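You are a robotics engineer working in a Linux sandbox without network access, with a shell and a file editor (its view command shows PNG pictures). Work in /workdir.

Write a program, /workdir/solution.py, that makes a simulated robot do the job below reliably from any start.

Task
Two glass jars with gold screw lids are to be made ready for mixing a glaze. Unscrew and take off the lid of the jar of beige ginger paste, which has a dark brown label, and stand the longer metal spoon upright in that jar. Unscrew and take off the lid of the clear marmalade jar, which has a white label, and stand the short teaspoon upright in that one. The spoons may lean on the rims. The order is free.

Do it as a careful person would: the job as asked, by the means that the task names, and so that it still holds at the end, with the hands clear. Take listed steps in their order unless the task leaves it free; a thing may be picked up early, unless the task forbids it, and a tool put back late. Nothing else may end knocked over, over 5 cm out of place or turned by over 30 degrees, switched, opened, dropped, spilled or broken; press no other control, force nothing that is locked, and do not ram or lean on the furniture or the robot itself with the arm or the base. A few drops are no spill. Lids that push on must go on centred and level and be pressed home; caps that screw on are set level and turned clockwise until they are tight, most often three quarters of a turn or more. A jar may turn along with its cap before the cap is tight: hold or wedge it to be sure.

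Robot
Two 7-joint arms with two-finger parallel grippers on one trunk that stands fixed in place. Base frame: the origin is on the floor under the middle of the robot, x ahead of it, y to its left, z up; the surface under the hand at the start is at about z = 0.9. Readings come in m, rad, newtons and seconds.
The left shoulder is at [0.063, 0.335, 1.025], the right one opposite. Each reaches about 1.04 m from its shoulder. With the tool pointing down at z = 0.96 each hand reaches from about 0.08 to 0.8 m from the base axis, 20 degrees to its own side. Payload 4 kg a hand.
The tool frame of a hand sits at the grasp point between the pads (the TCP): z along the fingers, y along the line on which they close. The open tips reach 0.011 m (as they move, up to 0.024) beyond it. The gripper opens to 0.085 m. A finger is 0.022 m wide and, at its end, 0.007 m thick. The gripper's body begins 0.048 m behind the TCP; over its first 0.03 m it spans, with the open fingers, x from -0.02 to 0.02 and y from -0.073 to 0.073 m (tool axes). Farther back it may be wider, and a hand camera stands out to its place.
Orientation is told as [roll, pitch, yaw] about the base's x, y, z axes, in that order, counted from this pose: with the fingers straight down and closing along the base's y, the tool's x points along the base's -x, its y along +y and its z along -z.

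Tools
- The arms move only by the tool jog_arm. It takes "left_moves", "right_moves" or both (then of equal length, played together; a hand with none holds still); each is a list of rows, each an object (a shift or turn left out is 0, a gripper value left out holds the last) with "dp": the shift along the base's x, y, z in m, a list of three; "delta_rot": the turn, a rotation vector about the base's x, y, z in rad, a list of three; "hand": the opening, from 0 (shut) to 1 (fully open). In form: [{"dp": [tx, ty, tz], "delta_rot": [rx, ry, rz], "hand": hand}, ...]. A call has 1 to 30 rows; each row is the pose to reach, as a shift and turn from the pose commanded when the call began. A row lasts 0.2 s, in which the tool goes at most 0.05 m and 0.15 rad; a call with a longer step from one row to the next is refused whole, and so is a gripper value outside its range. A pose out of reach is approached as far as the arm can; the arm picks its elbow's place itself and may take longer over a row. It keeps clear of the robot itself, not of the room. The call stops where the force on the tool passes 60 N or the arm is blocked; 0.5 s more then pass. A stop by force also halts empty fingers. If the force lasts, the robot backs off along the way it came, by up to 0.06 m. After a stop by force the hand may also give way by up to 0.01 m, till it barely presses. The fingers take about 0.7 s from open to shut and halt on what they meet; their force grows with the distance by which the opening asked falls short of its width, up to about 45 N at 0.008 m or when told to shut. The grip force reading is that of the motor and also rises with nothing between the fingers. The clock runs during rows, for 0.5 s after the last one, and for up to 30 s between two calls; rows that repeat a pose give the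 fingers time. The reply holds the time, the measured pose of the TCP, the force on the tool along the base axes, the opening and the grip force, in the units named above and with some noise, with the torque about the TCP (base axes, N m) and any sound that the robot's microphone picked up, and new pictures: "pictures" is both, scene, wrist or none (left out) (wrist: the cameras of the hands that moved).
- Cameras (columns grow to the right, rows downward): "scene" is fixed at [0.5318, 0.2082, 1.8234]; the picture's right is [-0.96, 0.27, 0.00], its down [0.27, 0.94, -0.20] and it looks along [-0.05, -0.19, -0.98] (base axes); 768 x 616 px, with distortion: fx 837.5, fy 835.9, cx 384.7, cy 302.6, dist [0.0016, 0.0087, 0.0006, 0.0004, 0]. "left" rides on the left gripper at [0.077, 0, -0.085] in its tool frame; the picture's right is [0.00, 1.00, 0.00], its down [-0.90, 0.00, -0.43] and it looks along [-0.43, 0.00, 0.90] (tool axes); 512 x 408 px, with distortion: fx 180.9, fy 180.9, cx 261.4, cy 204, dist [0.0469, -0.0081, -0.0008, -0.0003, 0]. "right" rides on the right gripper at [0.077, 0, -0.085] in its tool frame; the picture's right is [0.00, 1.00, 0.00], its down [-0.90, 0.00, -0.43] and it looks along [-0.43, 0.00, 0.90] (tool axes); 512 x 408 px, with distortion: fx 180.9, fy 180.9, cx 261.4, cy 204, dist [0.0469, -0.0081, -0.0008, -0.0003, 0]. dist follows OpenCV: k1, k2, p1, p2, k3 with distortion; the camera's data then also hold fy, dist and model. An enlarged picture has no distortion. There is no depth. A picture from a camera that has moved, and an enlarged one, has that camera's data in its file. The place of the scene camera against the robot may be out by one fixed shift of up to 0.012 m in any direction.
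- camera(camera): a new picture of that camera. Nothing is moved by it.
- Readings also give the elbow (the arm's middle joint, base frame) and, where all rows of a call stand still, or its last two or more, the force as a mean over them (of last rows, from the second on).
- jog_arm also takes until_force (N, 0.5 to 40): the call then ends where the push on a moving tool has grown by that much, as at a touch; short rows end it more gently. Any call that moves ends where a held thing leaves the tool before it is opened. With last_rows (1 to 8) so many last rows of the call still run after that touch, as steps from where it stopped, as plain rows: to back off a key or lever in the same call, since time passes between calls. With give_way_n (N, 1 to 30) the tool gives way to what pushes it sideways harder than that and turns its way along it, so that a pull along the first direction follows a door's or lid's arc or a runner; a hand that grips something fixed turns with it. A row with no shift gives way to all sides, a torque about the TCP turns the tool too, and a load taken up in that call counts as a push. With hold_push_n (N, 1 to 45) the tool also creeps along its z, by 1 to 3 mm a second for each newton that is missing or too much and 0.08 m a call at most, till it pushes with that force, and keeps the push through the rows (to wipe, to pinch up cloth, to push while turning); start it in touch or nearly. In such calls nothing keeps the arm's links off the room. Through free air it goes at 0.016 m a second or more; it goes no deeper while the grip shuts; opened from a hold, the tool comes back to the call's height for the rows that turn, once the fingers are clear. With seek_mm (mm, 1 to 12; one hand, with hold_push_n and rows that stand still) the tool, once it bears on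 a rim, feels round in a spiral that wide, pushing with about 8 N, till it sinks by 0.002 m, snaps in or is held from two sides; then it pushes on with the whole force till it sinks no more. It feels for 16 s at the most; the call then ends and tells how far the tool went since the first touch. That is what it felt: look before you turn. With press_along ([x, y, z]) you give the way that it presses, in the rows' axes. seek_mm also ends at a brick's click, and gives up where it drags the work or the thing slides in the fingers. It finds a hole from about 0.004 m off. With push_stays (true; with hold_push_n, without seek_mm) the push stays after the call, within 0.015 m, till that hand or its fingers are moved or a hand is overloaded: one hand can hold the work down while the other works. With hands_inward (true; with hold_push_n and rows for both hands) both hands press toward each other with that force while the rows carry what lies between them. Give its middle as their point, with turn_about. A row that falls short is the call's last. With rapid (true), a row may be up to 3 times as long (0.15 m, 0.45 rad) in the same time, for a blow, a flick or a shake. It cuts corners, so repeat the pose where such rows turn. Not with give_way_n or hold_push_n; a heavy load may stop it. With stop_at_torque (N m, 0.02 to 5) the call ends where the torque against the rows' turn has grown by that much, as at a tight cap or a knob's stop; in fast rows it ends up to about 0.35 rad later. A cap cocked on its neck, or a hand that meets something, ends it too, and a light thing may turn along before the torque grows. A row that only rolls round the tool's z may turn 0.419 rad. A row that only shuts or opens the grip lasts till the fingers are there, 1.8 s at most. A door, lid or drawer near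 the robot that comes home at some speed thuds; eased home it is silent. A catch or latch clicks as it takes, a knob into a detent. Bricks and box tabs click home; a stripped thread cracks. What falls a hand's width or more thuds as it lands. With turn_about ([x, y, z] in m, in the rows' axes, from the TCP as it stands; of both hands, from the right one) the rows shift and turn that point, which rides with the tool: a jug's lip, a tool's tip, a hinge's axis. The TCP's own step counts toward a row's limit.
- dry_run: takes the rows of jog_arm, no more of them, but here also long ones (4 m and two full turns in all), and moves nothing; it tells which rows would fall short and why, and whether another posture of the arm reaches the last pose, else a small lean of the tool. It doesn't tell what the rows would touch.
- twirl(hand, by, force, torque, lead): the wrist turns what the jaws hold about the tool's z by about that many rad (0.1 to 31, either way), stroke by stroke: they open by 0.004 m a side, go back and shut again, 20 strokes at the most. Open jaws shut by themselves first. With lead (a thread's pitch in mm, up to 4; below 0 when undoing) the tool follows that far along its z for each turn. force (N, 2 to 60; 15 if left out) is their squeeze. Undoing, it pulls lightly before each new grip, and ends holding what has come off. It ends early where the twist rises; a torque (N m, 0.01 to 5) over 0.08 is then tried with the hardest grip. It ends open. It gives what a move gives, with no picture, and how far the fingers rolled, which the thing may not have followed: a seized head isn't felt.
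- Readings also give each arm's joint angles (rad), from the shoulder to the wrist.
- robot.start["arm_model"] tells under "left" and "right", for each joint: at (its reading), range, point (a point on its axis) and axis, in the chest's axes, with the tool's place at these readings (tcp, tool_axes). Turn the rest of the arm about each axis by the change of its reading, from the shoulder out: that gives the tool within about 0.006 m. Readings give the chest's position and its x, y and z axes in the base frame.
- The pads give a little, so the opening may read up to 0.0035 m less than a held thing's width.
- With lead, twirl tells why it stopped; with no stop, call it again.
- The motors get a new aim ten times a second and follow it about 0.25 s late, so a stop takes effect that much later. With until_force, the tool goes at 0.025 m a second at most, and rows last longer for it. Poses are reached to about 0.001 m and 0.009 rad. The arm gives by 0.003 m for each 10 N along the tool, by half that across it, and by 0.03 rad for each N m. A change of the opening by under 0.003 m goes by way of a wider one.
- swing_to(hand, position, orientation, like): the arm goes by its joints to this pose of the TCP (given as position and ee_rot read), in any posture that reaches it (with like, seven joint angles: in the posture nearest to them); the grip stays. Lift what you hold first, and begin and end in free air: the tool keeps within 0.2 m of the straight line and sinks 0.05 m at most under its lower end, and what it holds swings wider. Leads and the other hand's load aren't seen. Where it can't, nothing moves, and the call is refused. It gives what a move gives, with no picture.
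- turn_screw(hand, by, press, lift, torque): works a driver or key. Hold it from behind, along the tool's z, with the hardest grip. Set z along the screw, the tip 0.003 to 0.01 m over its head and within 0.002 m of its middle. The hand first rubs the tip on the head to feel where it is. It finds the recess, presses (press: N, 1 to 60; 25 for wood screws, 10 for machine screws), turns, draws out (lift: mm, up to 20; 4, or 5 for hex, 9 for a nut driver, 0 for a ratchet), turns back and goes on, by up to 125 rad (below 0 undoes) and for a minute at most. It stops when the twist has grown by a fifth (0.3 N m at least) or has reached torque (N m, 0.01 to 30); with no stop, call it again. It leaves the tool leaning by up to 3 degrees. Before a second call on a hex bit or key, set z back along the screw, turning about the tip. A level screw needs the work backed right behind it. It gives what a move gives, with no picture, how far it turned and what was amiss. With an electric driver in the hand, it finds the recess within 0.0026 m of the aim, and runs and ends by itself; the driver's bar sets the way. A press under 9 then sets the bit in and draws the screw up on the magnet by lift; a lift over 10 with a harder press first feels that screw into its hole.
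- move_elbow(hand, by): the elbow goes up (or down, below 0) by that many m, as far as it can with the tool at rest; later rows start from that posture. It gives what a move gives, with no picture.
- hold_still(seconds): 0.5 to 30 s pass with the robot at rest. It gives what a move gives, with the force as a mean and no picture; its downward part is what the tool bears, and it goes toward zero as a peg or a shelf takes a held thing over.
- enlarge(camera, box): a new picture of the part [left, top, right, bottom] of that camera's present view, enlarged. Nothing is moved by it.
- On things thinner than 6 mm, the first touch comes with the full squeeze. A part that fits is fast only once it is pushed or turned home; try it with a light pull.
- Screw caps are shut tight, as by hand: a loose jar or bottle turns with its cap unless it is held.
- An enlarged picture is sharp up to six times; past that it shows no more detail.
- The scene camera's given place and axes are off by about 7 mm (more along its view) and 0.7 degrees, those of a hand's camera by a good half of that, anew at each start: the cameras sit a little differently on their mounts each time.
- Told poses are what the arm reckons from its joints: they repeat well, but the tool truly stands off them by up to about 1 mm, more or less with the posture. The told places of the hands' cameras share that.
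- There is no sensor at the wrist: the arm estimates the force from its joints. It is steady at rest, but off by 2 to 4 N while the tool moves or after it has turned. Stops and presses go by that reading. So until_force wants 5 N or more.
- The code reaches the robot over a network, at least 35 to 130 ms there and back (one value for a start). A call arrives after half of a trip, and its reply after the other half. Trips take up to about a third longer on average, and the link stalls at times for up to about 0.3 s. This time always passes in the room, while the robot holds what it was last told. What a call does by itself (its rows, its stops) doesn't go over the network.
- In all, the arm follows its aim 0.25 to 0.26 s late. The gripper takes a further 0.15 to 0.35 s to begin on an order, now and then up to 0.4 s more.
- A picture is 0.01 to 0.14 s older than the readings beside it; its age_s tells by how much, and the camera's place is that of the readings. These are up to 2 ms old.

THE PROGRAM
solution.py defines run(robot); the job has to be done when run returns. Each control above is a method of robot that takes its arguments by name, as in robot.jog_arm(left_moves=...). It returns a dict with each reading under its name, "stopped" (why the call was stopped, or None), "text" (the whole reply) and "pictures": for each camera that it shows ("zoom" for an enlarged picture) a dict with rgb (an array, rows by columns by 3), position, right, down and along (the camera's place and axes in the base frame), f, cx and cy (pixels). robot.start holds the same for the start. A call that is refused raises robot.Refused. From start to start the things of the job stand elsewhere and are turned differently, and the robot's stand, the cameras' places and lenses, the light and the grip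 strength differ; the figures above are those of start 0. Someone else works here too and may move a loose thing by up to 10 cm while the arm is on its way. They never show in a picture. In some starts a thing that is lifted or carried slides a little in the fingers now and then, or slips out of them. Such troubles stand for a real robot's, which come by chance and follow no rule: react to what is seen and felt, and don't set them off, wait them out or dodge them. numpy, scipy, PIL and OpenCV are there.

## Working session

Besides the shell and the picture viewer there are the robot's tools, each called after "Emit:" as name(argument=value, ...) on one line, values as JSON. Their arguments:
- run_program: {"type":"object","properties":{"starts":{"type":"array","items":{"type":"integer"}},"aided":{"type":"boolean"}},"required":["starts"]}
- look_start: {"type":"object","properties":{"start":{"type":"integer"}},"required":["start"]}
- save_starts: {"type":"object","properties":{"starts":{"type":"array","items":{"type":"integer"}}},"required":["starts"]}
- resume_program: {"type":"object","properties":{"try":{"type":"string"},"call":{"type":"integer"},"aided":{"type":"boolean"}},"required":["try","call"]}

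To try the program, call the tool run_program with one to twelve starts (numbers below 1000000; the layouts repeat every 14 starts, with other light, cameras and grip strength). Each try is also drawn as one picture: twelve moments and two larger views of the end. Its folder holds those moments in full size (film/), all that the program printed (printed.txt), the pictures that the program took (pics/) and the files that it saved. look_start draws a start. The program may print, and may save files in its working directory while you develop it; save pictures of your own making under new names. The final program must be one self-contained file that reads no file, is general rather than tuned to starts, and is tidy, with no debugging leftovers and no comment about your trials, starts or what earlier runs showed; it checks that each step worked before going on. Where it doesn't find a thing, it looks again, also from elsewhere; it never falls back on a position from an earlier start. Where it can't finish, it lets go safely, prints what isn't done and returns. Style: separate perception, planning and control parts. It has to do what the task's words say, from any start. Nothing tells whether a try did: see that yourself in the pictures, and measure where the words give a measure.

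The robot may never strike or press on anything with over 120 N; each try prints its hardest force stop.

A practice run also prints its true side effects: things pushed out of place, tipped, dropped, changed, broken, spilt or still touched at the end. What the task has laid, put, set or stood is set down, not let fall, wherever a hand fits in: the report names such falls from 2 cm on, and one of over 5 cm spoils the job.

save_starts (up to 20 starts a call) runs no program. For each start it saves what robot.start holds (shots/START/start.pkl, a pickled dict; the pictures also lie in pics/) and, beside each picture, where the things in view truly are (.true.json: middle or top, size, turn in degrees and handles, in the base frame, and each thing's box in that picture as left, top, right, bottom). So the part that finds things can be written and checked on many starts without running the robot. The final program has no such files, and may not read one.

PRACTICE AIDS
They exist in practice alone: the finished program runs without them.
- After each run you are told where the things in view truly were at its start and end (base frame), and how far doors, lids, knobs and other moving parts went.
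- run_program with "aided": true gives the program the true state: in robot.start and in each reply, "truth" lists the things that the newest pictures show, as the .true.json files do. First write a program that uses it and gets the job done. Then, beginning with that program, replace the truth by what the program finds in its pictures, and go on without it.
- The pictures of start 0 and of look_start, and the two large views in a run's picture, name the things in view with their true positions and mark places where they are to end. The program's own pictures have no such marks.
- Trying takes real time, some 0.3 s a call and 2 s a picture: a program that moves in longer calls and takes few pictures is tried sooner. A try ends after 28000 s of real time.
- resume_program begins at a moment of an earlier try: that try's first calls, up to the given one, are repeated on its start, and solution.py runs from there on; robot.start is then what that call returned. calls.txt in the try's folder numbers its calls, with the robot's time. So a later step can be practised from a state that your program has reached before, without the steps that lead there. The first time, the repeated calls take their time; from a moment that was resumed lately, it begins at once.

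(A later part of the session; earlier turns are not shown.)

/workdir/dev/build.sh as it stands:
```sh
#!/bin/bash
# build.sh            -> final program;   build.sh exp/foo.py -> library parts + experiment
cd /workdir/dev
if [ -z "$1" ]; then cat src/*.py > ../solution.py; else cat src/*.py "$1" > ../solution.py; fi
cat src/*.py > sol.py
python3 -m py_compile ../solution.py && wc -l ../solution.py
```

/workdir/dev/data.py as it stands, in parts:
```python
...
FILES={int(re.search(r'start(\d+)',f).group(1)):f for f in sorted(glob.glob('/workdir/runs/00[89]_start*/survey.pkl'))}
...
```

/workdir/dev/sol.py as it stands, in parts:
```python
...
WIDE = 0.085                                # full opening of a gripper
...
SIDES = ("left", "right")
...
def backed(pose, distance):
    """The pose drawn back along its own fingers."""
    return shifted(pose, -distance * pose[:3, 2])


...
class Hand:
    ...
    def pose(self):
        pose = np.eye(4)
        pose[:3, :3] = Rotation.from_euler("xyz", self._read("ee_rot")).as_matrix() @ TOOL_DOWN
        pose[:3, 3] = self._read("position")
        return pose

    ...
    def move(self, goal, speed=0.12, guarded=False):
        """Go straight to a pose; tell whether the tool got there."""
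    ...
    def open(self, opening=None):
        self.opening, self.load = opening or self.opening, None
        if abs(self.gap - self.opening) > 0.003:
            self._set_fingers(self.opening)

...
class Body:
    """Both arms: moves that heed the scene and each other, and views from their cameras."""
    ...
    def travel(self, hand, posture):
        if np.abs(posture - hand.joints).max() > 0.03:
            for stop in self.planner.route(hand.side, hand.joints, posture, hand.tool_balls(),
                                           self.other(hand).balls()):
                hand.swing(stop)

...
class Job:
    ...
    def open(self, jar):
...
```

```bash
cd /workdir/dev && cat data.py | head -12; cat t_plan.py; python3 t_plan.py 2 2>&1 | tail -8
```

```text
import sys,pickle,glob,time,re; sys.path.insert(0,'/workdir/dev')
import numpy as np, cv2
np.set_printoptions(precision=3,suppress=True,linewidth=170)
FILES={int(re.search(r'start(\d+)',f).group(1)):f for f in sorted(glob.glob('/workdir/runs/00[89]_start*/survey.pkl'))}
def load(s): return pickle.load(open(FILES[s],'rb'))
def show(ims,cols=3,f='/workdir/dev/v.png'):
    h=max(i.shape[0] for i in ims); w=max(i.shape[1] for i in ims)
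    ims=[np.dstack([i]*3) if i.ndim==2 else i for i in ims]
    ims=[np.pad(np.clip(i,0,255).astype('u1'),((0,h-i.shape[0]),(0,w-i.shape[1]),(0,0))) for i in ims]
    ims+=[np.zeros_like(ims[0])]*(-len(ims)%cols)
    cv2.imwrite(f,np.vstack([np.hstack(ims[i:i+cols]) for i in range(0,len(ims),cols)])[...,::-1])
def views(D,s,tags=('near','far')):
from data import *
import os
from sol import *
DBG=1
def desc(w,i):
    P=w.poses[i]; z=P[:3,2]
    return f"{w.side[0]}[dir {np.degrees(np.arctan2(-z[1],-z[0])):.0f} tilt {np.degrees(np.arccos(np.clip(-z[2],-1,1))):.0f} cam{'^' if P[2,0]>=-1e-6 else 'v'} c{w.cost:.1f}]"
def setup(s):
    D=load(s); cloud,border,jars=pickle.load(open(f'found{s}.pkl','rb'))
    J=jars_of_the_job()
    for a,b in zip(J,jars): a.place=b.place; a.spoon.pose=b.spoon.pose; a.spoon.bowl_down="FLIP" in os.environ
    pl=Planner({k:Arm(D['start'],k) for k in SIDES}); pl.scene=Scene(cloud,border,J); return D,pl,J
def rt(pl,side,a,b,balls,oq,ob=None):
    t=time.time()
    try: n=len(pl.route(side,a,b,balls,pl.arms[OTHER[side]].balls(oq[None],hand_balls(WIDE) if ob is None else ob))); return str(n)+(f'({time.time()-t:.0f}s)' if time.time()-t>2 else '')
    except Setback:
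        if DBG:
            arm=pl.arms[side]; oa=pl.arms[OTHER[side]].balls(oq[None],hand_balls(WIDE) if ob is None else ob); Q=np.linspace(a,b,15); c,r=arm.balls(Q,balls)
            print('   X',side,a.round(1),b.round(1),'\n    scene',(pl.scene.room(c,r)*1000).round(),'\n    other',(gap_between(c,r,*oa)*1000).round(),'\n    trunk',(gap_between(c,r,pl._trunk[:,:3],pl._trunk[:,3])*1000).round())
        return 'X'
def play(pl,J):
    P=pl.parked; W=hand_balls(WIDE)
    for jar in J:
        t=time.time(); line=f'  {jar.name[:4]} '; home=None
        try:
            try: tw,ho=plan_opening(pl,jar)
            except Setback:
                spot=plan_work_spot(pl,jar); c=plan_carrying(pl,jar,spot); line+=f'FETCH {spot[:2]} {desc(c,2)} r{rt(pl,c.side,P[c.side],c.postures[0],W,P[OTHER[c.side]])} '
                home=jar.place; jar.place=spot; tw,ho=plan_opening(pl,jar)
            st=Rotation.from_matrix(tw.poses[4,:3,:3]@tw.poses[1,:3,:3].T).magnitude()
            line+=f'tw {desc(tw,1)} s{np.degrees(st):.0f} ho {desc(ho,-1)} r{rt(pl,ho.side,P[ho.side],ho.postures[0],W,P[tw.side])}{rt(pl,tw.side,P[tw.side],tw.postures[0],W,ho.postures[-1])}'
            jar.closed=False; F=np.eye(4); F[:3,3]=jar.place+(jar.lid_bottom-.004)*UP
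            ld=Load('lid',np.linalg.inv(tw.poses[1])@F,jar.lid_balls()); B=np.vstack([W,ld.balls()])
            line+=f'{rt(pl,ho.side,ho.postures[0],P[ho.side],W,tw.postures[-1],B)}'
            away=[j.place for j in J if j.closed]+([home,(home+jar.place)/2] if home is not None else [])
            pd=plan_putting_down(pl,tw.side,tw.postures[-1],ld,None,away); line+=f'{rt(pl,tw.side,tw.postures[-1],pd.postures[0],B,P[ho.side])}'
            jar.lid_place=at_height(pd.poses[1,:3,3],COUNTER); line+=f' lid{jar.lid_place[:2]}'
            if home is not None:
                d=jar.place-home; goal=home+d/np.linalg.norm(d)*.02; c=plan_carrying(pl,jar,goal); line+=f' back {desc(c,2)}'; jar.place=goal
            print(line,f'{time.time()-t:.0f}s'); t=time.time(); line='       '
            sp=jar.spoon; pick,style,stand=plan_spoon(pl,jar); g,k=pick.side,stand.side
            line+=f'pick {desc(pick,3)} r{rt(pl,g,P[g],pick.postures[0],hand_balls(.03),P[k])} np {len(style)} '
            ld=Load(sp.name,np.linalg.inv(pick.poses[3])@sp.pose,sp.balls()); sp.pose=None; B=np.vstack([hand_balls(.007),ld.balls()])
            of,tk=plan_hand_over(pl,g,pick.postures[-1],ld,sp,style,stand); S=of.poses[0]@ld.pose
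            line+=f'offer {of.poses[0,:3,3].round(2)} {desc(of,0)} {desc(tk,2)} r{rt(pl,g,pick.postures[-1],of.postures[0],B,P[k])}{rt(pl,k,P[k],tk.postures[0],hand_balls(.05),of.postures[0],B)}'
            ld=Load(sp.name,np.linalg.inv(tk.poses[2])@S,sp.balls(),.45); B=np.vstack([hand_balls(.004),ld.balls()])
            line+=f'{rt(pl,g,of.postures[1],P[g],hand_balls(.03),tk.postures[2],B)}'
            sd,wa=plan_standing(pl,k,jar,np.linalg.inv(ld.pose),plan_watches(pl,g,jar))
            line+=f' in {desc(sd,2)} w {desc(wa,0)} r{rt(pl,k,tk.postures[2],sd.postures[0],B,P[g])}{rt(pl,g,P[g],wa.postures[0],W,sd.postures[0],B)}'; sp.standing=True
            line+=f'{rt(pl,k,sd.postures[-1],P[k],hand_balls(.03),wa.postures[0])}'
        except Setback as e: line+=f' !!! {e}'
        print(line,f'{time.time()-t:.0f}s',flush=True)
if __name__=='__main__':
  for s in [int(a) for a in sys.argv[1:]] or FILES:
    D,pl,J=setup(s); print(s,'cupboard',pl.scene.cupboard); play(pl,J)
    D,pl,J=setup(s); print(s,'cupboard',pl.scene.cupboard); play(pl,J)
           ~~~~~^^^
  File "/workdir/dev/t_plan.py", line 9, in setup
    D=load(s); cloud,border,jars=pickle.load(open(f'found{s}.pkl','rb'))
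  File "/workdir/dev/data.py", line 5, in load
    def load(s): return pickle.load(open(FILES[s],'rb'))
                                         ~~~~~^^^
KeyError: 2
```

```bash
cd /workdir/dev && python3 -c "
from data import *; print(sorted(FILES))"; python3 t_plan.py 16 2>&1 | tail -6
```

```text
[1, 5, 6, 7, 8, 9, 10, 11, 12, 13, 14, 16, 17, 18]
16 cupboard [0.683 1.396]
  marm tw r[dir -120 tilt 15 cam^ c1.6] s90 ho l[dir 105 tilt 68 cam^ c1.7] r1112 lid[ 0.48 -0.01] 2s
       pick r[dir -180 tilt 0 cam^ c0.4] r1 np 2 offer [ 0.52 -0.11  1.02] r[dir -120 tilt 10 camv c1.9] l[dir 95 tilt 82 cam^ c1.0] r111 in l[dir 135 tilt 35 cam^ c0.6] w r[dir -120 tilt 65 cam^ c2.0] r211 5s
  ging FETCH [ 0.58 -0.09] r[dir -120 tilt 32 cam^ c1.7] r2 tw r[dir -180 tilt 0 cam^ c1.6] s90 ho l[dir 90 tilt 76 cam^ c1.5] r1112 lid[0.54 0.09] back r[dir -128 tilt 22 cam^ c1.7] 5s
       pick l[dir -180 tilt 0 cam^ c0.3] r1 np 2 offer [0.68 0.1  1.02] l[dir 120 tilt 40 camv c2.5] r[dir -130 tilt 74 cam^ c0.8] r111 in r[dir -120 tilt 65 cam^ c0.8] w l[dir 135 tilt 65 cam^ c1.5] r211 4s
```

Emit:
run_program(starts=[25,28,29,30,33,34,35], aided=true)

```text
start 25: the program ran to its end; ended at 702 s after 416 calls; force stops 0; side effects: none; picture: runs/023_start25/film.png
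truly, at the start (base frame, m): ginger paste jar middle [0.627, 0.02, 0.962], turned 114.0 degrees; spoon middle [0.555, 0.286, 0.909], turned 112.0 degrees; ginger jar top [0.627, 0.02, 0.905], turned 114.0 degrees; orange marmalade jar middle [0.478, -0.148, 0.951], turned -20.0 degrees; teaspoon middle [0.429, 0.218, 0.907], turned 48.0 degrees; jam jar top [0.478, -0.148, 0.904], turned -20.0 degrees; lid middle [0.478, -0.148, 0.999], turned -20.0 degrees; batter tub lid middle [0.523, -0.335, 1.105], turned -90.0 degrees; yellow citrus reamer middle [0.624, -0.137, 1.03], turned -90.0 degrees; batter tub middle [0.523, -0.335, 1.003], turned -90.0 degrees; juicer cup middle [0.616, -0.137, 0.961], turned -90.0 degrees; gold jar lid middle [0.627, 0.02, 1.022], turned 114.0 degrees; steel milk jug middle [0.719, -0.186, 0.947], turned -150.0 degrees; hand soap pump middle [0.775, 0.014, 1.091], slid to -0.0 (shut 0.0, open 0.012); front lid clip middle [0.838, -0.066, 1.1], turned to 0.0 degrees (shut 0.0, open 110.0); hand soap bottle middle [0.783, 0.01, 0.986], turned -65.0 degrees
truly, at the end (base frame, m): ginger paste jar middle [0.627, 0.018, 0.962], turned 114.0 degrees; spoon middle [0.63, 0.0, 0.997], turned 108.0 degrees; ginger jar top [0.627, 0.018, 0.905], turned 114.0 degrees; orange marmalade jar middle [0.478, -0.149, 0.951], turned -20.0 degrees; teaspoon middle [0.482, -0.164, 0.973], turned 114.0 degrees; jam jar top [0.478, -0.149, 0.904], turned -20.0 degrees; batter tub lid middle [0.523, -0.335, 1.105], turned -90.0 degrees; batter tub middle [0.523, -0.335, 1.003], turned -90.0 degrees; spare tub lid middle [0.677, -0.509, 1.107], turned -90.0 degrees; yellow citrus reamer middle [0.624, -0.137, 1.03], turned -90.0 degrees; spare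 tub middle [0.677, -0.512, 1.004], turned -90.0 degrees; juicer cup middle [0.616, -0.137, 0.961], turned -90.0 degrees
truly, parts that move: hand soap pump slides from 0 (shut) to 12 (open) mm: -0 at the start, -0 to -0 on the way, -0 at the end; front lid clip turns from 0 (shut) to 110 (open) degrees: 0 at the start, 0 to 0 on the way, 0 at the end; left lid clip turns from 0 (shut) to 110 (open) degrees: 0 at the start, 0 to 0 on the way, 0 at the end; right lid clip turns from 0 (shut) to 110 (open) degrees: 0 at the start, 0 to 0 on the way, 0 at the end
the marmalade jar is open
the teaspoon stands in the marmalade jar
the ginger paste jar is open
setback: the long spoon is not to be seen where it lay
the long spoon stands in the ginger paste jar
both jars are ready

start 28: the program ran to its end; ended at 758 s after 482 calls; force stops 0; side effects: none; picture: runs/023_start28/film.png
truly, at the start (base frame, m): ginger paste jar middle [0.586, -0.057, 0.962], turned 157.0 degrees; spoon middle [0.495, 0.267, 0.909], turned -5.0 degrees; ginger jar top [0.586, -0.057, 0.905], turned 157.0 degrees; orange marmalade jar middle [0.376, -0.042, 0.951], turned 160.0 degrees; teaspoon middle [0.437, 0.046, 0.907], turned 2.0 degrees; lid middle [0.376, -0.042, 0.999], turned 160.0 degrees; batter tub lid middle [0.473, -0.385, 1.105], turned -90.0 degrees; yellow citrus reamer middle [0.574, -0.187, 1.03], turned -90.0 degrees; batter tub middle [0.473, -0.385, 1.003], turned -90.0 degrees; gold jar lid middle [0.586, -0.057, 1.022], turned 157.0 degrees; juicer cup middle [0.566, -0.186, 0.961], turned -90.0 degrees; hand soap pump middle [0.725, -0.036, 1.091], slid to -0.0 (shut 0.0, open 0.012); steel milk jug middle [0.669, -0.236, 0.947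], turned -150.0 degrees
truly, at the end (base frame, m): ginger paste jar middle [0.585, -0.059, 0.962], turned 157.0 degrees; spoon middle [0.587, -0.076, 0.997], turned 93.0 degrees; ginger jar top [0.585, -0.059, 0.905], turned 157.0 degrees; orange marmalade jar middle [0.376, -0.041, 0.951], turned 160.0 degrees; teaspoon middle [0.374, -0.057, 0.973], turned 79.0 degrees; jam jar top [0.376, -0.041, 0.904], turned 160.0 degrees; batter tub lid middle [0.473, -0.385, 1.105], turned -90.0 degrees; batter tub middle [0.473, -0.385, 1.003], turned -90.0 degrees; yellow citrus reamer middle [0.574, -0.187, 1.03], turned -90.0 degrees; spare tub lid middle [0.627, -0.559, 1.107], turned -90.0 degrees; juicer cup middle [0.566, -0.186, 0.961], turned -90.0 degrees; lid middle [0.442, 0.15, 0.907], turned 85.0 degrees; spare tub middle [0.627, -0.562, 1.004], turned -90.0 degrees
truly, parts that move: hand soap pump slides from 0 (shut) to 12 (open) mm: -0 at the start, -0 to -0 on the way, -0 at the end; front lid clip turns from 0 (shut) to 110 (open) degrees: 0 at the start, 0 to 0 on the way, 0 at the end; right wall cupboard door turns from 0 (shut) to 108 (open) degrees: 0 at the start, 0 to 0 on the way, 0 at the end; left lid clip turns from 0 (shut) to 110 (open) degrees: 0 at the start, 0 to 0 on the way, 0 at the end; right lid clip turns from 0 (shut) to 110 (open) degrees: 0 at the start, 0 to 0 on the way, 0 at the end
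setback: the marmalade jar has been moved
the marmalade jar is open
the teaspoon stands in the marmalade jar
setback: the ginger paste jar has been moved
the ginger paste jar is open
the long spoon stands in the ginger paste jar
both jars are ready

start 29: the program ran to its end; ended at 641 s after 372 calls; force stops 0; side effects: none; picture: runs/023_start29/film.png
truly, at the start (base frame, m): ginger paste jar middle [0.744, -0.103, 0.962], turned -70.0 degrees; spoon middle [0.55, 0.153, 0.909], turned 178.0 degrees; ginger jar top [0.744, -0.103, 0.905], turned -70.0 degrees; orange marmalade jar middle [0.422, -0.082, 0.951], turned 32.0 degrees; teaspoon middle [0.568, 0.024, 0.907], turned -21.0 degrees; jam jar top [0.422, -0.082, 0.904], turned 32.0 degrees; lid middle [0.422, -0.082, 0.999], turned 32.0 degrees; batter tub lid middle [0.523, -0.385, 1.105], turned -90.0 degrees; yellow citrus reamer middle [0.624, -0.187, 1.03], turned -90.0 degrees; batter tub middle [0.523, -0.385, 1.003], turned -90.0 degrees; juicer cup middle [0.616, -0.187, 0.961], turned -90.0 degrees; hand soap pump middle [0.775, -0.036, 1.091], slid to -0.0 (shut 0.0, open 0.012); gold jar lid middle [0.744, -0.103, 1.022], turned -70.0 degrees; hand soap bottle middle [0.783, -0.04, 0.986], turned -65.0 degrees
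truly, at the end (base frame, m): ginger paste jar middle [0.73, -0.096, 0.962], turned -72.0 degrees; spoon middle [0.73, -0.115, 0.998], turned 86.0 degrees; ginger jar top [0.73, -0.096, 0.905], turned -72.0 degrees; orange marmalade jar middle [0.435, -0.007, 0.951], turned 33.0 degrees; teaspoon middle [0.442, -0.021, 0.973], turned 147.0 degrees; jam jar top [0.435, -0.007, 0.904], turned 33.0 degrees; batter tub lid middle [0.523, -0.385, 1.105], turned -90.0 degrees; batter tub middle [0.523, -0.385, 1.003], turned -90.0 degrees; gold jar lid middle [0.48, 0.249, 0.906], turned -24.0 degrees; yellow citrus reamer middle [0.624, -0.187, 1.03], turned -90.0 degrees; lid middle [0.479, -0.17, 0.907], turned -102.0 degrees; spare tub lid middle [0.677, -0.559, 1.107], turned -90.0 degrees; juicer cup middle [0.616, -0.187, 0.961], turned -90.0 degrees
truly, parts that move: hand soap pump slides from 0 (shut) to 12 (open) mm: -0 at the start, -0 to -0 on the way, -0 at the end; front lid clip turns from 0 (shut) to 110 (open) degrees: 0 at the start, 0 to 0 on the way, 0 at the end; left lid clip turns from 0 (shut) to 110 (open) degrees: 0 at the start, 0 to 0 on the way, 0 at the end; right lid clip turns from 0 (shut) to 110 (open) degrees: 0 at the start, 0 to 0 on the way, 0 at the end
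the marmalade jar is open
setback: the marmalade jar has been moved
the teaspoon stands in the marmalade jar
the ginger paste jar is open
the long spoon stands in the ginger paste jar
both jars are ready

start 30: the program ran to its end; ended at 639 s after 364 calls; force stops 0; side effects: none; picture: runs/023_start30/film.png
truly, at the start (base frame, m): ginger paste jar middle [0.744, -0.153, 0.962], turned -70.0 degrees; spoon middle [0.406, 0.197, 0.909], turned -111.0 degrees; ginger jar top [0.744, -0.153, 0.905], turned -70.0 degrees; orange marmalade jar middle [0.433, -0.218, 0.951], turned 129.0 degrees; teaspoon middle [0.536, -0.071, 0.907], turned 28.0 degrees; lid middle [0.433, -0.218, 0.999], turned 129.0 degrees; batter tub lid middle [0.523, -0.435, 1.105], turned -90.0 degrees; batter tub middle [0.523, -0.435, 1.003], turned -90.0 degrees; yellow citrus reamer middle [0.624, -0.237, 1.03], turned -90.0 degrees; juicer cup middle [0.616, -0.237, 0.961], turned -90.0 degrees; gold jar lid middle [0.744, -0.153, 1.022], turned -70.0 degrees; steel milk jug middle [0.719, -0.286, 0.947], turned -150.0 degrees; hand soap pump middle [0.775, -0.086, 1.091], slid to -0.0 (shut 0.0, open 0.012)
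truly, at the end (base frame, m): ginger paste jar middle [0.726, -0.147, 0.962], turned -66.0 degrees; spoon middle [0.728, -0.164, 0.997], turned 98.0 degrees; ginger jar top [0.726, -0.147, 0.905], turned -66.0 degrees; orange marmalade jar middle [0.433, -0.218, 0.951], turned 128.0 degrees; teaspoon middle [0.445, -0.207, 0.973], turned -152.0 degrees; jam jar top [0.433, -0.218, 0.904], turned 128.0 degrees; batter tub lid middle [0.523, -0.435, 1.105], turned -90.0 degrees; batter tub middle [0.523, -0.435, 1.003], turned -90.0 degrees; yellow citrus reamer middle [0.624, -0.237, 1.03], turned -90.0 degrees; juicer cup middle [0.616, -0.237, 0.961], turned -90.0 degrees; spare tub lid middle [0.677, -0.609, 1.107], turned -90.0 degrees
truly, parts that move: hand soap pump slides from 0 (shut) to 12 (open) mm: -0 at the start, -0 to -0 on the way, -0 at the end; front lid clip turns from 0 (shut) to 110 (open) degrees: 0 at the start, 0 to 0 on the way, 0 at the end; left lid clip turns from 0 (shut) to 110 (open) degrees: 0 at the start, 0 to 0 on the way, 0 at the end; right lid clip turns from 0 (shut) to 110 (open) degrees: 0 at the start, 0 to 0 on the way, 0 at the end
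the marmalade jar is open
the teaspoon stands in the marmalade jar
the ginger paste jar is open
the long spoon stands in the ginger paste jar
both jars are ready

start 33: the program ran to its end; ended at 653 s after 382 calls; force stops 0; side effects: none; picture: runs/023_start33/film.png
truly, at the start (base frame, m): ginger paste jar middle [0.542, -0.012, 0.962], turned -166.0 degrees; spoon middle [0.587, 0.201, 0.909], turned 112.0 degrees; orange marmalade jar middle [0.4, -0.106, 0.951], turned 48.0 degrees; teaspoon middle [0.454, 0.204, 0.907], turned 55.0 degrees; jam jar top [0.4, -0.106, 0.904], turned 48.0 degrees; lid middle [0.4, -0.106, 0.999], turned 48.0 degrees; yellow citrus reamer middle [0.574, -0.187, 1.03], turned -90.0 degrees; gold jar lid middle [0.542, -0.012, 1.022], turned -166.0 degrees; juicer cup middle [0.566, -0.187, 0.961], turned -90.0 degrees; batter tub lid middle [0.473, -0.385, 1.105], turned -90.0 degrees; batter tub middle [0.473, -0.385, 1.003], turned -90.0 degrees; hand soap pump middle [0.725, -0.036, 1.091], slid to -0.0 (shut 0.0, open 0.012); steel milk jug middle [0.669, -0.236, 0.947], turned -150.0 degrees; front lid clip middle [0.788, -0.116, 1.1], turned to 0.0 degrees (shut 0.0, open 110.0); hand soap bottle middle [0.733, -0.04, 0.986], turned -65.0 degrees; blue cleaning cloth middle [0.845, -0.114, 1.121], its own corners [[0.876, -0.032, 1.129], [0.88, -0.036, 1.128], [0.797, -0.046, 1.122], [0.8, -0.043, 1.123]], 18% lying open
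truly, at the end (base frame, m): ginger paste jar middle [0.543, -0.012, 0.962], turned -166.0 degrees; spoon middle [0.546, -0.029, 0.996], turned 107.0 degrees; ginger jar top [0.543, -0.012, 0.905], turned -166.0 degrees; orange marmalade jar middle [0.401, -0.107, 0.951], turned 48.0 degrees; teaspoon middle [0.41, -0.118, 0.972], turned 135.0 degrees; jam jar top [0.401, -0.107, 0.904], turned 48.0 degrees; batter tub lid middle [0.473, -0.385, 1.105], turned -90.0 degrees; batter tub middle [0.473, -0.385, 1.003], turned -90.0 degrees; yellow citrus reamer middle [0.574, -0.187, 1.03], turned -90.0 degrees; spare tub lid middle [0.627, -0.559, 1.107], turned -90.0 degrees; juicer cup middle [0.566, -0.187, 0.961], turned -90.0 degrees; spare tub middle [0.627, -0.562, 1.004], turned -90.0 degrees; gold jar lid middle [0.521, 0.11, 0.906], turned -81.0 degrees
truly, parts that move: hand soap pump slides from 0 (shut) to 12 (open) mm: -0 at the start, -0 to -0 on the way, -0 at the end; front lid clip turns from 0 (shut) to 110 (open) degrees: 0 at the start, 0 to 0 on the way, 0 at the end; left lid clip turns from 0 (shut) to 110 (open) degrees: 0 at the start, 0 to 0 on the way, 0 at the end; right wall cupboard door turns from 0 (shut) to 108 (open) degrees: 0 at the start, 0 to 0 on the way, 0 at the end
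the marmalade jar is open
setback: the marmalade jar has been moved
the teaspoon stands in the marmalade jar
the ginger paste jar is open
setback: the ginger paste jar has been moved
the long spoon stands in the ginger paste jar
both jars are ready

start 34: the program ran to its end; ended at 825 s after 490 calls; force stops 0; side effects: none; picture: runs/023_start34/film.png
truly, at the start (base frame, m): ginger paste jar middle [0.673, 0.009, 0.962], turned 105.0 degrees; spoon middle [0.498, 0.28, 0.909], turned 113.0 degrees; ginger jar top [0.673, 0.009, 0.905], turned 105.0 degrees; orange marmalade jar middle [0.346, -0.189, 0.951], turned 30.0 degrees; teaspoon middle [0.353, -0.002, 0.907], turned 126.0 degrees; jam jar top [0.346, -0.189, 0.904], turned 30.0 degrees; lid middle [0.346, -0.189, 0.999], turned 30.0 degrees; yellow citrus reamer middle [0.574, -0.237, 1.03], turned -90.0 degrees; juicer cup middle [0.566, -0.237, 0.961], turned -90.0 degrees; batter tub lid middle [0.473, -0.435, 1.105], turned -90.0 degrees; batter tub middle [0.473, -0.435, 1.003], turned -90.0 degrees; gold jar lid middle [0.673, 0.009, 1.022], turned 105.0 degrees; hand soap pump middle [0.725, -0.086, 1.091], slid to -0.0 (shut 0.0, open 0.012); steel milk jug middle [0.669, -0.286, 0.947], turned -150.0 degrees; hand soap bottle middle [0.733, -0.09, 0.986], turned -65.0 degrees; front lid clip middle [0.788, -0.166, 1.1], turned to 0.0 degrees (shut 0.0, open 110.0)
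truly, at the end (base frame, m): ginger paste jar middle [0.673, 0.008, 0.962], turned 104.0 degrees; spoon middle [0.674, -0.012, 0.997], turned 103.0 degrees; ginger jar top [0.673, 0.008, 0.905], turned 104.0 degrees; orange marmalade jar middle [0.346, -0.19, 0.951], turned 31.0 degrees; teaspoon middle [0.361, -0.183, 0.973], turned 173.0 degrees; jam jar top [0.346, -0.19, 0.904], turned 31.0 degrees; batter tub lid middle [0.473, -0.435, 1.105], turned -90.0 degrees; batter tub middle [0.473, -0.435, 1.003], turned -90.0 degrees; yellow citrus reamer middle [0.574, -0.237, 1.03], turned -90.0 degrees; juicer cup middle [0.566, -0.237, 0.961], turned -90.0 degrees; spare tub lid middle [0.627, -0.609, 1.107], turned -90.0 degrees; lid middle [0.461, -0.111, 0.907], turned 31.0 degrees
truly, parts that move: hand soap pump slides from 0 (shut) to 12 (open) mm: -0 at the start, -0 to -0 on the way, -0 at the end; front lid clip turns from 0 (shut) to 110 (open) degrees: 0 at the start, 0 to 0 on the way, 0 at the end; left lid clip turns from 0 (shut) to 110 (open) degrees: 0 at the start, 0 to 0 on the way, 0 at the end; right wall cupboard door turns from 0 (shut) to 108 (open) degrees: 0 at the start, 0 to 0 on the way, 0 at the end; back lid clip turns from 0 (shut) to 110 (open) degrees: 0 at the start, 0 to 0 on the way, 0 at the end; right lid clip turns from 0 (shut) to 110 (open) degrees: 0 at the start, 0 to 0 on the way, 0 at the end
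the marmalade jar is open
setback: the teaspoon is not to be seen where it lay
the teaspoon stands in the marmalade jar
the ginger paste jar is open
setback: the long spoon slipped out of the left hand
the long spoon stands in the ginger paste jar
both jars are ready

start 35: the program ran to its end; ended at 533 s after 317 calls; force stops 0; side effects: none; picture: runs/023_start35/film.png
truly, at the start (base frame, m): ginger paste jar middle [0.658, -0.061, 0.962], turned 60.0 degrees; spoon middle [0.717, 0.102, 0.909], turned -153.0 degrees; ginger jar top [0.658, -0.061, 0.905], turned 60.0 degrees; orange marmalade jar middle [0.459, -0.174, 0.951], turned 72.0 degrees; teaspoon middle [0.539, 0.22, 0.907], turned -169.0 degrees; jam jar top [0.459, -0.174, 0.904], turned 72.0 degrees; lid middle [0.459, -0.174, 0.999], turned 72.0 degrees; batter tub lid middle [0.523, -0.385, 1.105], turned -90.0 degrees; yellow citrus reamer middle [0.624, -0.187, 1.03], turned -90.0 degrees; batter tub middle [0.523, -0.385, 1.003], turned -90.0 degrees; juicer cup middle [0.616, -0.186, 0.961], turned -90.0 degrees; gold jar lid middle [0.658, -0.061, 1.022], turned 60.0 degrees; steel milk jug middle [0.719, -0.236, 0.947], turned -150.0 degrees; hand soap pump middle [0.775, -0.036, 1.091], slid to -0.0 (shut 0.0, open 0.012); front lid clip middle [0.838, -0.116, 1.1], turned to 0.0 degrees (shut 0.0, open 110.0); hand soap bottle middle [0.783, -0.04, 0.986], turned -65.0 degrees
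truly, at the end (base frame, m): ginger paste jar middle [0.657, -0.061, 0.962], turned 60.0 degrees; spoon middle [0.658, -0.081, 0.998], turned 88.0 degrees; ginger jar top [0.657, -0.061, 0.905], turned 60.0 degrees; orange marmalade jar middle [0.459, -0.174, 0.951], turned 72.0 degrees; teaspoon middle [0.463, -0.19, 0.973], turned 141.0 degrees; batter tub lid middle [0.523, -0.385, 1.105], turned -90.0 degrees; batter tub middle [0.523, -0.385, 1.003], turned -90.0 degrees; yellow citrus reamer middle [0.624, -0.187, 1.03], turned -90.0 degrees; spare tub lid middle [0.677, -0.559, 1.107], turned -90.0 degrees; juicer cup middle [0.616, -0.186, 0.961], turned -90.0 degrees; gold jar lid middle [0.581, 0.169, 0.906], turned 165.0 degrees
truly, parts that move: hand soap pump slides from 0 (shut) to 12 (open) mm: -0 at the start, -0 to -0 on the way, -0 at the end; front lid clip turns from 0 (shut) to 110 (open) degrees: 0 at the start, 0 to 0 on the way, 0 at the end; left lid clip turns from 0 (shut) to 110 (open) degrees: 0 at the start, 0 to 0 on the way, 0 at the end; back lid clip turns from 0 (shut) to 110 (open) degrees: 0 at the start, 0 to 0 on the way, 0 at the end
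the marmalade jar is open
the teaspoon stands in the marmalade jar
the ginger paste jar is open
the long spoon stands in the ginger paste jar
both jars are ready
```

```bash
cd /workdir; sed -n 1,48p runs/023_start29/log.txt | cut -c1-150; grep -h -E "STOP|SOUND|SETBACK" runs/023_*/log.txt | cut -c1-170
```

```text
16s #2 > survey rss 93
76s #64 find marm closed 26 1.80 err [ 0.1 -0.1]
76s #64 find ging closed 26 1.38 err [1.4 0.9]
113s #70 spoon long^ lying 2  score 0.70 turn 1.5 err [ 2. -1. -0.] -> [-2. -1. -0.]
113s #70 spoon longv lying 2  score 0.45 turn 1.0 err [ 2. -1. -0.] -> [ 2. -0. -0.]
122s #75 spoon teas^ lying 2  score 0.67 turn 0.2 err [-0. -0. -0.] -> [ 0.  1. -0.]
122s #75 spoon teasv lying 2  score 0.58 turn 1.5 err [-0. -0. -0.] -> [-2.  1. -0.]
128s #77 > clear_hands 
128s #77 > open 
128s #77 > begin left [0.444 0.001 0.977] dir 75 tilt 68 cost 1.6
139s #81 jar marm closed 1 score 0.82 shift [0.  0.4] err [0.1 0.3]
141s #83 jar marm closed 1 score 0.83 shift [0.4 0.3] err [0.5 0.5]
143s #85 jar marm closed 1 score 0.91 shift [-0.4 -0.9] err [ 0.1 -0.4]
147s #87 shut left 0.0696 F [-0.5  0.1 -0.4]
147s #87 > begin right [ 0.406 -0.091  1.077] dir -150 tilt 15 cost 1.5
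156s #91 shut right 0.0604 F [-1.   0.2  0. ]
170s #101 shut right 0.0611 F [-0.2  0.   2.6]
184s #111 shut right 0.0604 F [ 0.1 -0.7  1. ]
205s #122 > put_down 
205s #122 > begin right [ 0.48  -0.17   0.972] dir -105 tilt 15 cost 1.8
224s #131 > pick 
228s #132 > begin left [0.571 0.021 1.016] dir -180 tilt 0 cost 0.3
234s #136 spoon teas^ lying 1  score 0.79 turn 0.7 err [ 0.  1. -0.] -> [ 2. -0. -0.]
236s #138 spoon teas^ lying 1  score 0.78 turn 0.0 err [ 2. -0. -0.] -> [ 1. -0. -0.]
238s #140 spoon teas^ lying 1  score 0.83 turn 0.2 err [ 1. -0. -0.] -> [ 1. -0. -0.]
241s #142 shut left 0.0063 F [-0.8  0.  -0.3]
243s #143 > hand_over 
243s #143 > begin left [0.56  0.024 1.015] dir 90 tilt 70 cost 1.5
254s #148 > begin right [ 0.533 -0.044  1.13 ] dir -137 tilt 28 cost 0.6
257s #152 spoon teas^ held 2 unmoved 0.58 score 0.57 turn 0.5 err [ 1. -0.  0.] -> [-0. -0. -0.]
260s #155 spoon teas^ held 2 unmoved 0.53 score 0.53 turn 0.7 err [ 1. -0.  0.] -> [ 1. -0. -1.]
263s #157 shut right 0.0036 F [-0.9  2.   0.7]
274s #161 > lower_into 
274s #161 > begin right [ 0.421 -0.089  1.165] dir -165 tilt 20 cost 0.5
281s #165 > begin left [0.467 0.085 1.029] dir 75 tilt 65 cost 1.7
290s #169 jar marm open 1 score 0.52 shift [-1.9 34.3] err [-14.6 -41.2]
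290s #169 SETBACK the marmalade jar has been moved
290s #169 > clear_hands 
301s #172 > survey rss 518
328s #203 find marm open 13 1.36 err [-1.6 -1.3]
328s #203 find ging closed 13 1.28 err [ 1.2 -1. ]
328s #203 > lower_into 
328s #203 > begin right [ 0.434 -0.015  1.165] dir -150 tilt 20 cost 0.5
336s #206 > begin left [0.433 0.165 1.029] dir 90 tilt 65 cost 1.8
345s #210 jar marm open 1 score 0.75 shift [0.8 3.3] err [-0.8  1.9]
345s #211 spoon teas^ held 1 unmoved 0.41 score 0.74 turn 2.1 err [ 0. -0.  3.] -> [3. 3. 3.]
346s #213 jar marm open 1 score 0.75 shift [0.1 0.6] err [-0.7  2.5]
346s #214 spoon teas^ held 1 unmoved 0.75 score 0.75 turn 0.1 err [3. 3. 4.] -> [4. 3. 4.]
428s #259 SETBACK there is no free route for the right arm
478s #279 SETBACK the long spoon is not to be seen where it lay
133s #81 SETBACK the marmalade jar has been moved
479s #301 SETBACK the ginger paste jar has been moved
290s #169 SETBACK the marmalade jar has been moved
376s #236 SETBACK there is no room to open the ginger paste jar
543s #315 SETBACK swing_to was refused: it found no way there; nothing moved
369s #217 SETBACK there is no room to open the ginger paste jar
316s #176 SETBACK the marmalade jar has been moved
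565s #316 SETBACK the ginger paste jar has been moved
261s #151 SETBACK the teaspoon is not to be seen where it lay
612s #356 SETBACK the long spoon slipped out of the left hand
```

View /workdir/runs/023_start29/film.png

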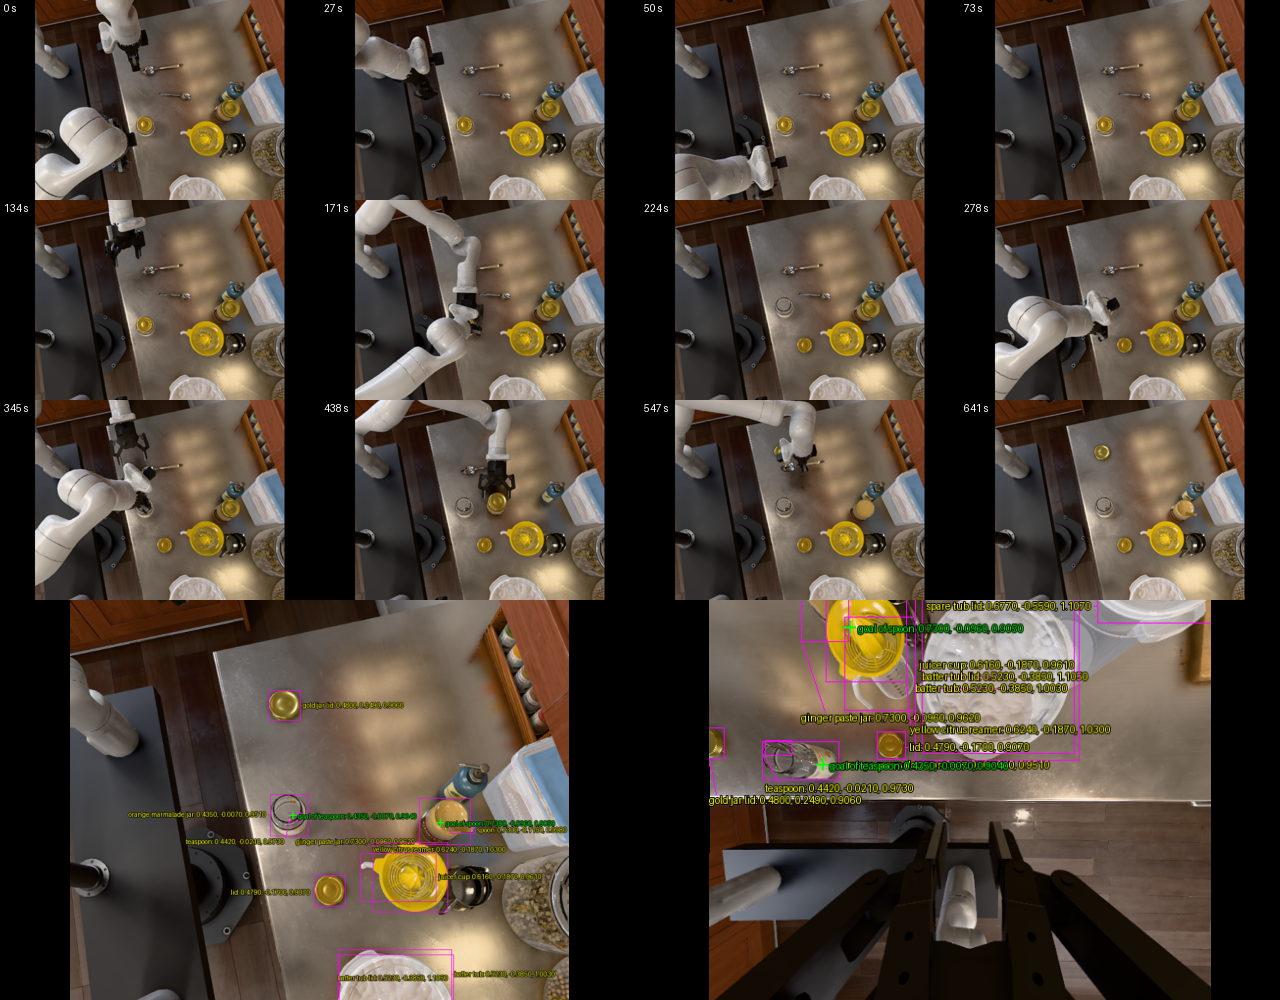

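```bash
cd /workdir && sed -n 111,133p runs/023_start29/calls.txt; cat > dev/exp/r24.py <<'EOF'

def run(robot):
    robot.start['pictures']={s:robot.camera(camera=s)['pictures'][s] for s in SIDES}
    body=Body(robot); L,R=body.hands['left'],body.hands['right']
    r=L.readings
    np.set_printoptions(precision=3,suppress=True,linewidth=200)
    def st(tag):
        t={t['name']:t for t in robot.camera(camera='left')['truth']+robot.camera(camera='scene')['truth']}
        print(tag,round(r['time'],1),'L',L.pose[:3,3],L.gap,r['left_ft_force'],'R',R.pose[:3,3],R.gap,[(k[:12],v['centre']) for k,v in t.items() if 'marmalade' in k])
    st('start')
    L.open(WIDE); st('opened')
    for k in range(5):
        L.move(backed(L.aim,.013),guarded=True); st('back')
    body.travel(L,body.planner.parked['left']) if False else None
EOF
dev/build.sh exp/r24.py
```

```text
111 183.7 s jog_arm
112 185.3 s jog_arm
113 186.8 s jog_arm
114 188.4 s jog_arm
115 189.3 s jog_arm
116 190.3 s jog_arm
117 191.2 s jog_arm
118 192.0 s jog_arm
119 193.1 s jog_arm
120 196.3 s jog_arm
121 200.5 s swing_to
122 204.7 s swing_to
123 207.0 s swing_to
124 208.4 s swing_to
125 210.2 s swing_to
126 211.1 s jog_arm
127 213.7 s jog_arm
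128 215.0 s jog_arm
129 218.2 s jog_arm
130 220.1 s swing_to
131 223.8 s swing_to
132 228.2 s jog_arm
133 231.0 s swing_to
1784 ../solution.py
```

Emit:
resume_program(try="023_start29", call=118, aided=true)

```text
start 29: the program ran to its end; ended at 200 s after 22 calls; force stops 0; side effects: jam jar/cap is still touched; picture: runs/024_start29/film.png
truly, at the start (base frame, m): ginger paste jar middle [0.744, -0.103, 0.962], turned -70.0 degrees; spoon middle [0.55, 0.153, 0.909], turned 178.0 degrees; ginger jar top [0.744, -0.103, 0.905], turned -70.0 degrees; orange marmalade jar middle [0.422, -0.082, 0.951], turned 32.0 degrees; teaspoon middle [0.568, 0.024, 0.907], turned -21.0 degrees; jam jar top [0.422, -0.082, 0.904], turned 32.0 degrees; lid middle [0.422, -0.082, 0.999], turned 32.0 degrees; batter tub lid middle [0.523, -0.385, 1.105], turned -90.0 degrees; yellow citrus reamer middle [0.624, -0.187, 1.03], turned -90.0 degrees; batter tub middle [0.523, -0.385, 1.003], turned -90.0 degrees; juicer cup middle [0.616, -0.187, 0.961], turned -90.0 degrees; hand soap pump middle [0.775, -0.036, 1.091], slid to -0.0 (shut 0.0, open 0.012); gold jar lid middle [0.744, -0.103, 1.022], turned -70.0 degrees; hand soap bottle middle [0.783, -0.04, 0.986], turned -65.0 degrees
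truly, at the end (base frame, m): ginger paste jar middle [0.744, -0.103, 0.962], turned -70.0 degrees; spoon middle [0.55, 0.153, 0.909], turned 178.0 degrees; orange marmalade jar middle [0.422, -0.083, 0.951], turned 33.0 degrees; teaspoon middle [0.568, 0.024, 0.907], turned -21.0 degrees; lid middle [0.421, -0.082, 1.037], turned -57.0 degrees; yellow citrus reamer middle [0.624, -0.187, 1.03], turned -90.0 degrees; juicer cup middle [0.616, -0.187, 0.961], turned -90.0 degrees; gold jar lid middle [0.744, -0.103, 1.022], turned -70.0 degrees; batter tub middle [0.523, -0.385, 1.003], turned -90.0 degrees; batter tub lid middle [0.523, -0.385, 1.105], turned -90.0 degrees; hand soap bottle middle [0.783, -0.04, 0.986], turned -65.0 degrees; steel milk jug middle [0.719, -0.236, 0.947], turned -150.0 degrees; hand soap pump middle [0.775, -0.036, 1.091], slid to -0.0 (shut 0.0, open 0.012); front lid clip middle [0.838, -0.116, 1.1], turned to 0.0 degrees (shut 0.0, open 110.0)
truly, parts that move: hand soap pump slides from 0 (shut) to 12 (open) mm: -0 at the start, -0 to -0 on the way, -0 at the end; front lid clip turns from 0 (shut) to 110 (open) degrees: 0 at the start, 0 to 0 on the way, 0 at the end
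start 192.0 L [ 0.423 -0.08   0.943] 0.0696 [-0.7, 0.2, -0.8] R [ 0.422 -0.083  1.046] 0.0604 [('orange marma', [0.422, -0.083, 0.952])]
opened 193.5 L [ 0.423 -0.08   0.943] 0.0848 [-0.6, -0.3, -1.1] R [ 0.422 -0.083  1.046] 0.0604 [('orange marma', [0.422, -0.083, 0.951])]
back 194.7 L [ 0.426 -0.069  0.948] 0.0848 [0.7, -1.2, -0.1] R [ 0.422 -0.083  1.046] 0.0604 [('orange marma', [0.422, -0.083, 0.951])]
back 195.9 L [ 0.429 -0.057  0.953] 0.0848 [-1.5, 0.5, -0.2] R [ 0.422 -0.083  1.046] 0.0604 [('orange marma', [0.422, -0.083, 0.951])]
back 197.1 L [ 0.433 -0.045  0.958] 0.0848 [-0.3, 0.6, 0.8] R [ 0.422 -0.083  1.046] 0.0604 [('orange marma', [0.422, -0.083, 0.951])]
back 198.3 L [ 0.436 -0.034  0.962] 0.0848 [0.6, 0.3, -0.7] R [ 0.422 -0.083  1.046] 0.0604 [('orange marma', [0.422, -0.083, 0.951])]
back 199.5 L [ 0.439 -0.022  0.968] 0.0848 [-0.5, -1.3, 1.1] R [ 0.422 -0.083  1.046] 0.0604 [('orange marma', [0.422, -0.083, 0.951])]
```

```bash
cd /workdir && cat > dev/exp/r25.py <<'EOF'

def run(robot):
    r=robot.camera(camera='scene')
    print(r['time'],r['left_position'],r['right_position'],[(t['name'][:12],t['centre']) for t in r['truth']+robot.camera(camera='left')['truth'] if 'marmalade' in t['name']])
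EOF
dev/build.sh exp/r25.py
```

```text
1774 ../solution.py
```

Emit:
resume_program(try="023_start29", call=122, aided=true)

```text
start 29: the program crashed; ended at 205 s after 1 calls; force stops 0; side effects: jam jar/cap is still touched; picture: runs/025_start29/film.png
truly, at the start (base frame, m): ginger paste jar middle [0.744, -0.103, 0.962], turned -70.0 degrees; spoon middle [0.55, 0.153, 0.909], turned 178.0 degrees; ginger jar top [0.744, -0.103, 0.905], turned -70.0 degrees; orange marmalade jar middle [0.422, -0.082, 0.951], turned 32.0 degrees; teaspoon middle [0.568, 0.024, 0.907], turned -21.0 degrees; jam jar top [0.422, -0.082, 0.904], turned 32.0 degrees; lid middle [0.422, -0.082, 0.999], turned 32.0 degrees; batter tub lid middle [0.523, -0.385, 1.105], turned -90.0 degrees; yellow citrus reamer middle [0.624, -0.187, 1.03], turned -90.0 degrees; batter tub middle [0.523, -0.385, 1.003], turned -90.0 degrees; juicer cup middle [0.616, -0.187, 0.961], turned -90.0 degrees; hand soap pump middle [0.775, -0.036, 1.091], slid to -0.0 (shut 0.0, open 0.012); gold jar lid middle [0.744, -0.103, 1.022], turned -70.0 degrees; hand soap bottle middle [0.783, -0.04, 0.986], turned -65.0 degrees
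truly, at the end (base frame, m): ginger paste jar middle [0.744, -0.103, 0.962], turned -70.0 degrees; spoon middle [0.55, 0.153, 0.909], turned 178.0 degrees; orange marmalade jar middle [0.422, -0.083, 0.951], turned 33.0 degrees; teaspoon middle [0.568, 0.024, 0.907], turned -21.0 degrees; lid middle [0.421, -0.082, 1.037], turned -57.0 degrees; yellow citrus reamer middle [0.624, -0.187, 1.03], turned -90.0 degrees; juicer cup middle [0.616, -0.187, 0.961], turned -90.0 degrees; batter tub middle [0.523, -0.385, 1.003], turned -90.0 degrees; batter tub lid middle [0.523, -0.385, 1.105], turned -90.0 degrees; gold jar lid middle [0.744, -0.103, 1.022], turned -70.0 degrees; steel milk jug middle [0.719, -0.236, 0.947], turned -150.0 degrees; hand soap pump middle [0.775, -0.036, 1.091], slid to -0.0 (shut 0.0, open 0.012); hand soap bottle middle [0.783, -0.04, 0.986], turned -65.0 degrees; front lid clip middle [0.838, -0.116, 1.1], turned to 0.0 degrees (shut 0.0, open 110.0)
truly, parts that move: hand soap pump slides from 0 (shut) to 12 (open) mm: -0 at the start, -0 to -0 on the way, -0 at the end; front lid clip turns from 0 (shut) to 110 (open) degrees: 0 at the start, 0 to 0 on the way, 0 at the end
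Traceback (most recent call last):
  File "solution.py", line 1774, in run
    print(r['time'],r['left_position'],r['right_position'],[(t['name'][:12],t['centre']) for t in r['truth']+robot.camera(camera='left')['truth'] if 'marmalade' in t['name']])
          ~^^^^^^^^
KeyError: 'time'
```

```bash
cd /workdir && cat > dev/exp/r25.py <<'EOF'

def run(robot):
    r=robot.start
    print(r['time'],r['left_position'],r['right_position'],r['right_ee_rot'],r['right_elbow'],[(t['name'][:12],t['centre']) for t in robot.camera(camera='scene')['truth']+robot.camera(camera='left')['truth'] if 'marmalade' in t['name']])
EOF
dev/build.sh exp/r25.py
```

```text
1774 ../solution.py
```

Emit:
resume_program(try="023_start29", call=126, aided=true)

```text
start 29: the program ran to its end; ended at 211 s after 2 calls; force stops 0; side effects: jam jar/cap is still touched; picture: runs/026_start29/film.png
truly, at the start (base frame, m): ginger paste jar middle [0.744, -0.103, 0.962], turned -70.0 degrees; spoon middle [0.55, 0.153, 0.909], turned 178.0 degrees; ginger jar top [0.744, -0.103, 0.905], turned -70.0 degrees; orange marmalade jar middle [0.422, -0.082, 0.951], turned 32.0 degrees; teaspoon middle [0.568, 0.024, 0.907], turned -21.0 degrees; jam jar top [0.422, -0.082, 0.904], turned 32.0 degrees; lid middle [0.422, -0.082, 0.999], turned 32.0 degrees; batter tub lid middle [0.523, -0.385, 1.105], turned -90.0 degrees; yellow citrus reamer middle [0.624, -0.187, 1.03], turned -90.0 degrees; batter tub middle [0.523, -0.385, 1.003], turned -90.0 degrees; juicer cup middle [0.616, -0.187, 0.961], turned -90.0 degrees; hand soap pump middle [0.775, -0.036, 1.091], slid to -0.0 (shut 0.0, open 0.012); gold jar lid middle [0.744, -0.103, 1.022], turned -70.0 degrees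; hand soap bottle middle [0.783, -0.04, 0.986], turned -65.0 degrees
truly, at the end (base frame, m): ginger paste jar middle [0.744, -0.103, 0.962], turned -70.0 degrees; spoon middle [0.55, 0.153, 0.909], turned 178.0 degrees; ginger jar top [0.744, -0.103, 0.905], turned -70.0 degrees; orange marmalade jar middle [0.422, -0.083, 0.951], turned 33.0 degrees; teaspoon middle [0.568, 0.024, 0.907], turned -21.0 degrees; jam jar top [0.422, -0.083, 0.904], turned 33.0 degrees; lid middle [0.479, -0.17, 0.962], turned -102.0 degrees; juicer cup middle [0.616, -0.187, 0.961], turned -90.0 degrees; yellow citrus reamer middle [0.624, -0.187, 1.03], turned -90.0 degrees; batter tub middle [0.523, -0.385, 1.003], turned -90.0 degrees; batter tub lid middle [0.523, -0.385, 1.105], turned -90.0 degrees; steel milk jug middle [0.719, -0.236, 0.947], turned -150.0 degrees; gold jar lid middle [0.744, -0.103, 1.022], turned -70.0 degrees; hand soap bottle middle [0.783, -0.04, 0.986], turned -65.0 degrees; hand soap pump middle [0.775, -0.036, 1.091], slid to -0.0 (shut 0.0, open 0.012); front lid clip middle [0.838, -0.116, 1.1], turned to 0.0 degrees (shut 0.0, open 110.0)
truly, parts that move: hand soap pump slides from 0 (shut) to 12 (open) mm: -0 at the start, -0 to -0 on the way, -0 at the end; front lid clip turns from 0 (shut) to 110 (open) degrees: 0 at the start, 0 to 0 on the way, 0 at the end
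211.1 [0.3502, 0.3495, 1.2401] [0.4798, -0.1701, 0.9713] [-0.002, 0.262, -1.834] [0.1941, -0.314, 1.4241] [('orange marma', [0.422, -0.083, 0.951]), ('orange marma', [0.422, -0.083, 0.951])]
```

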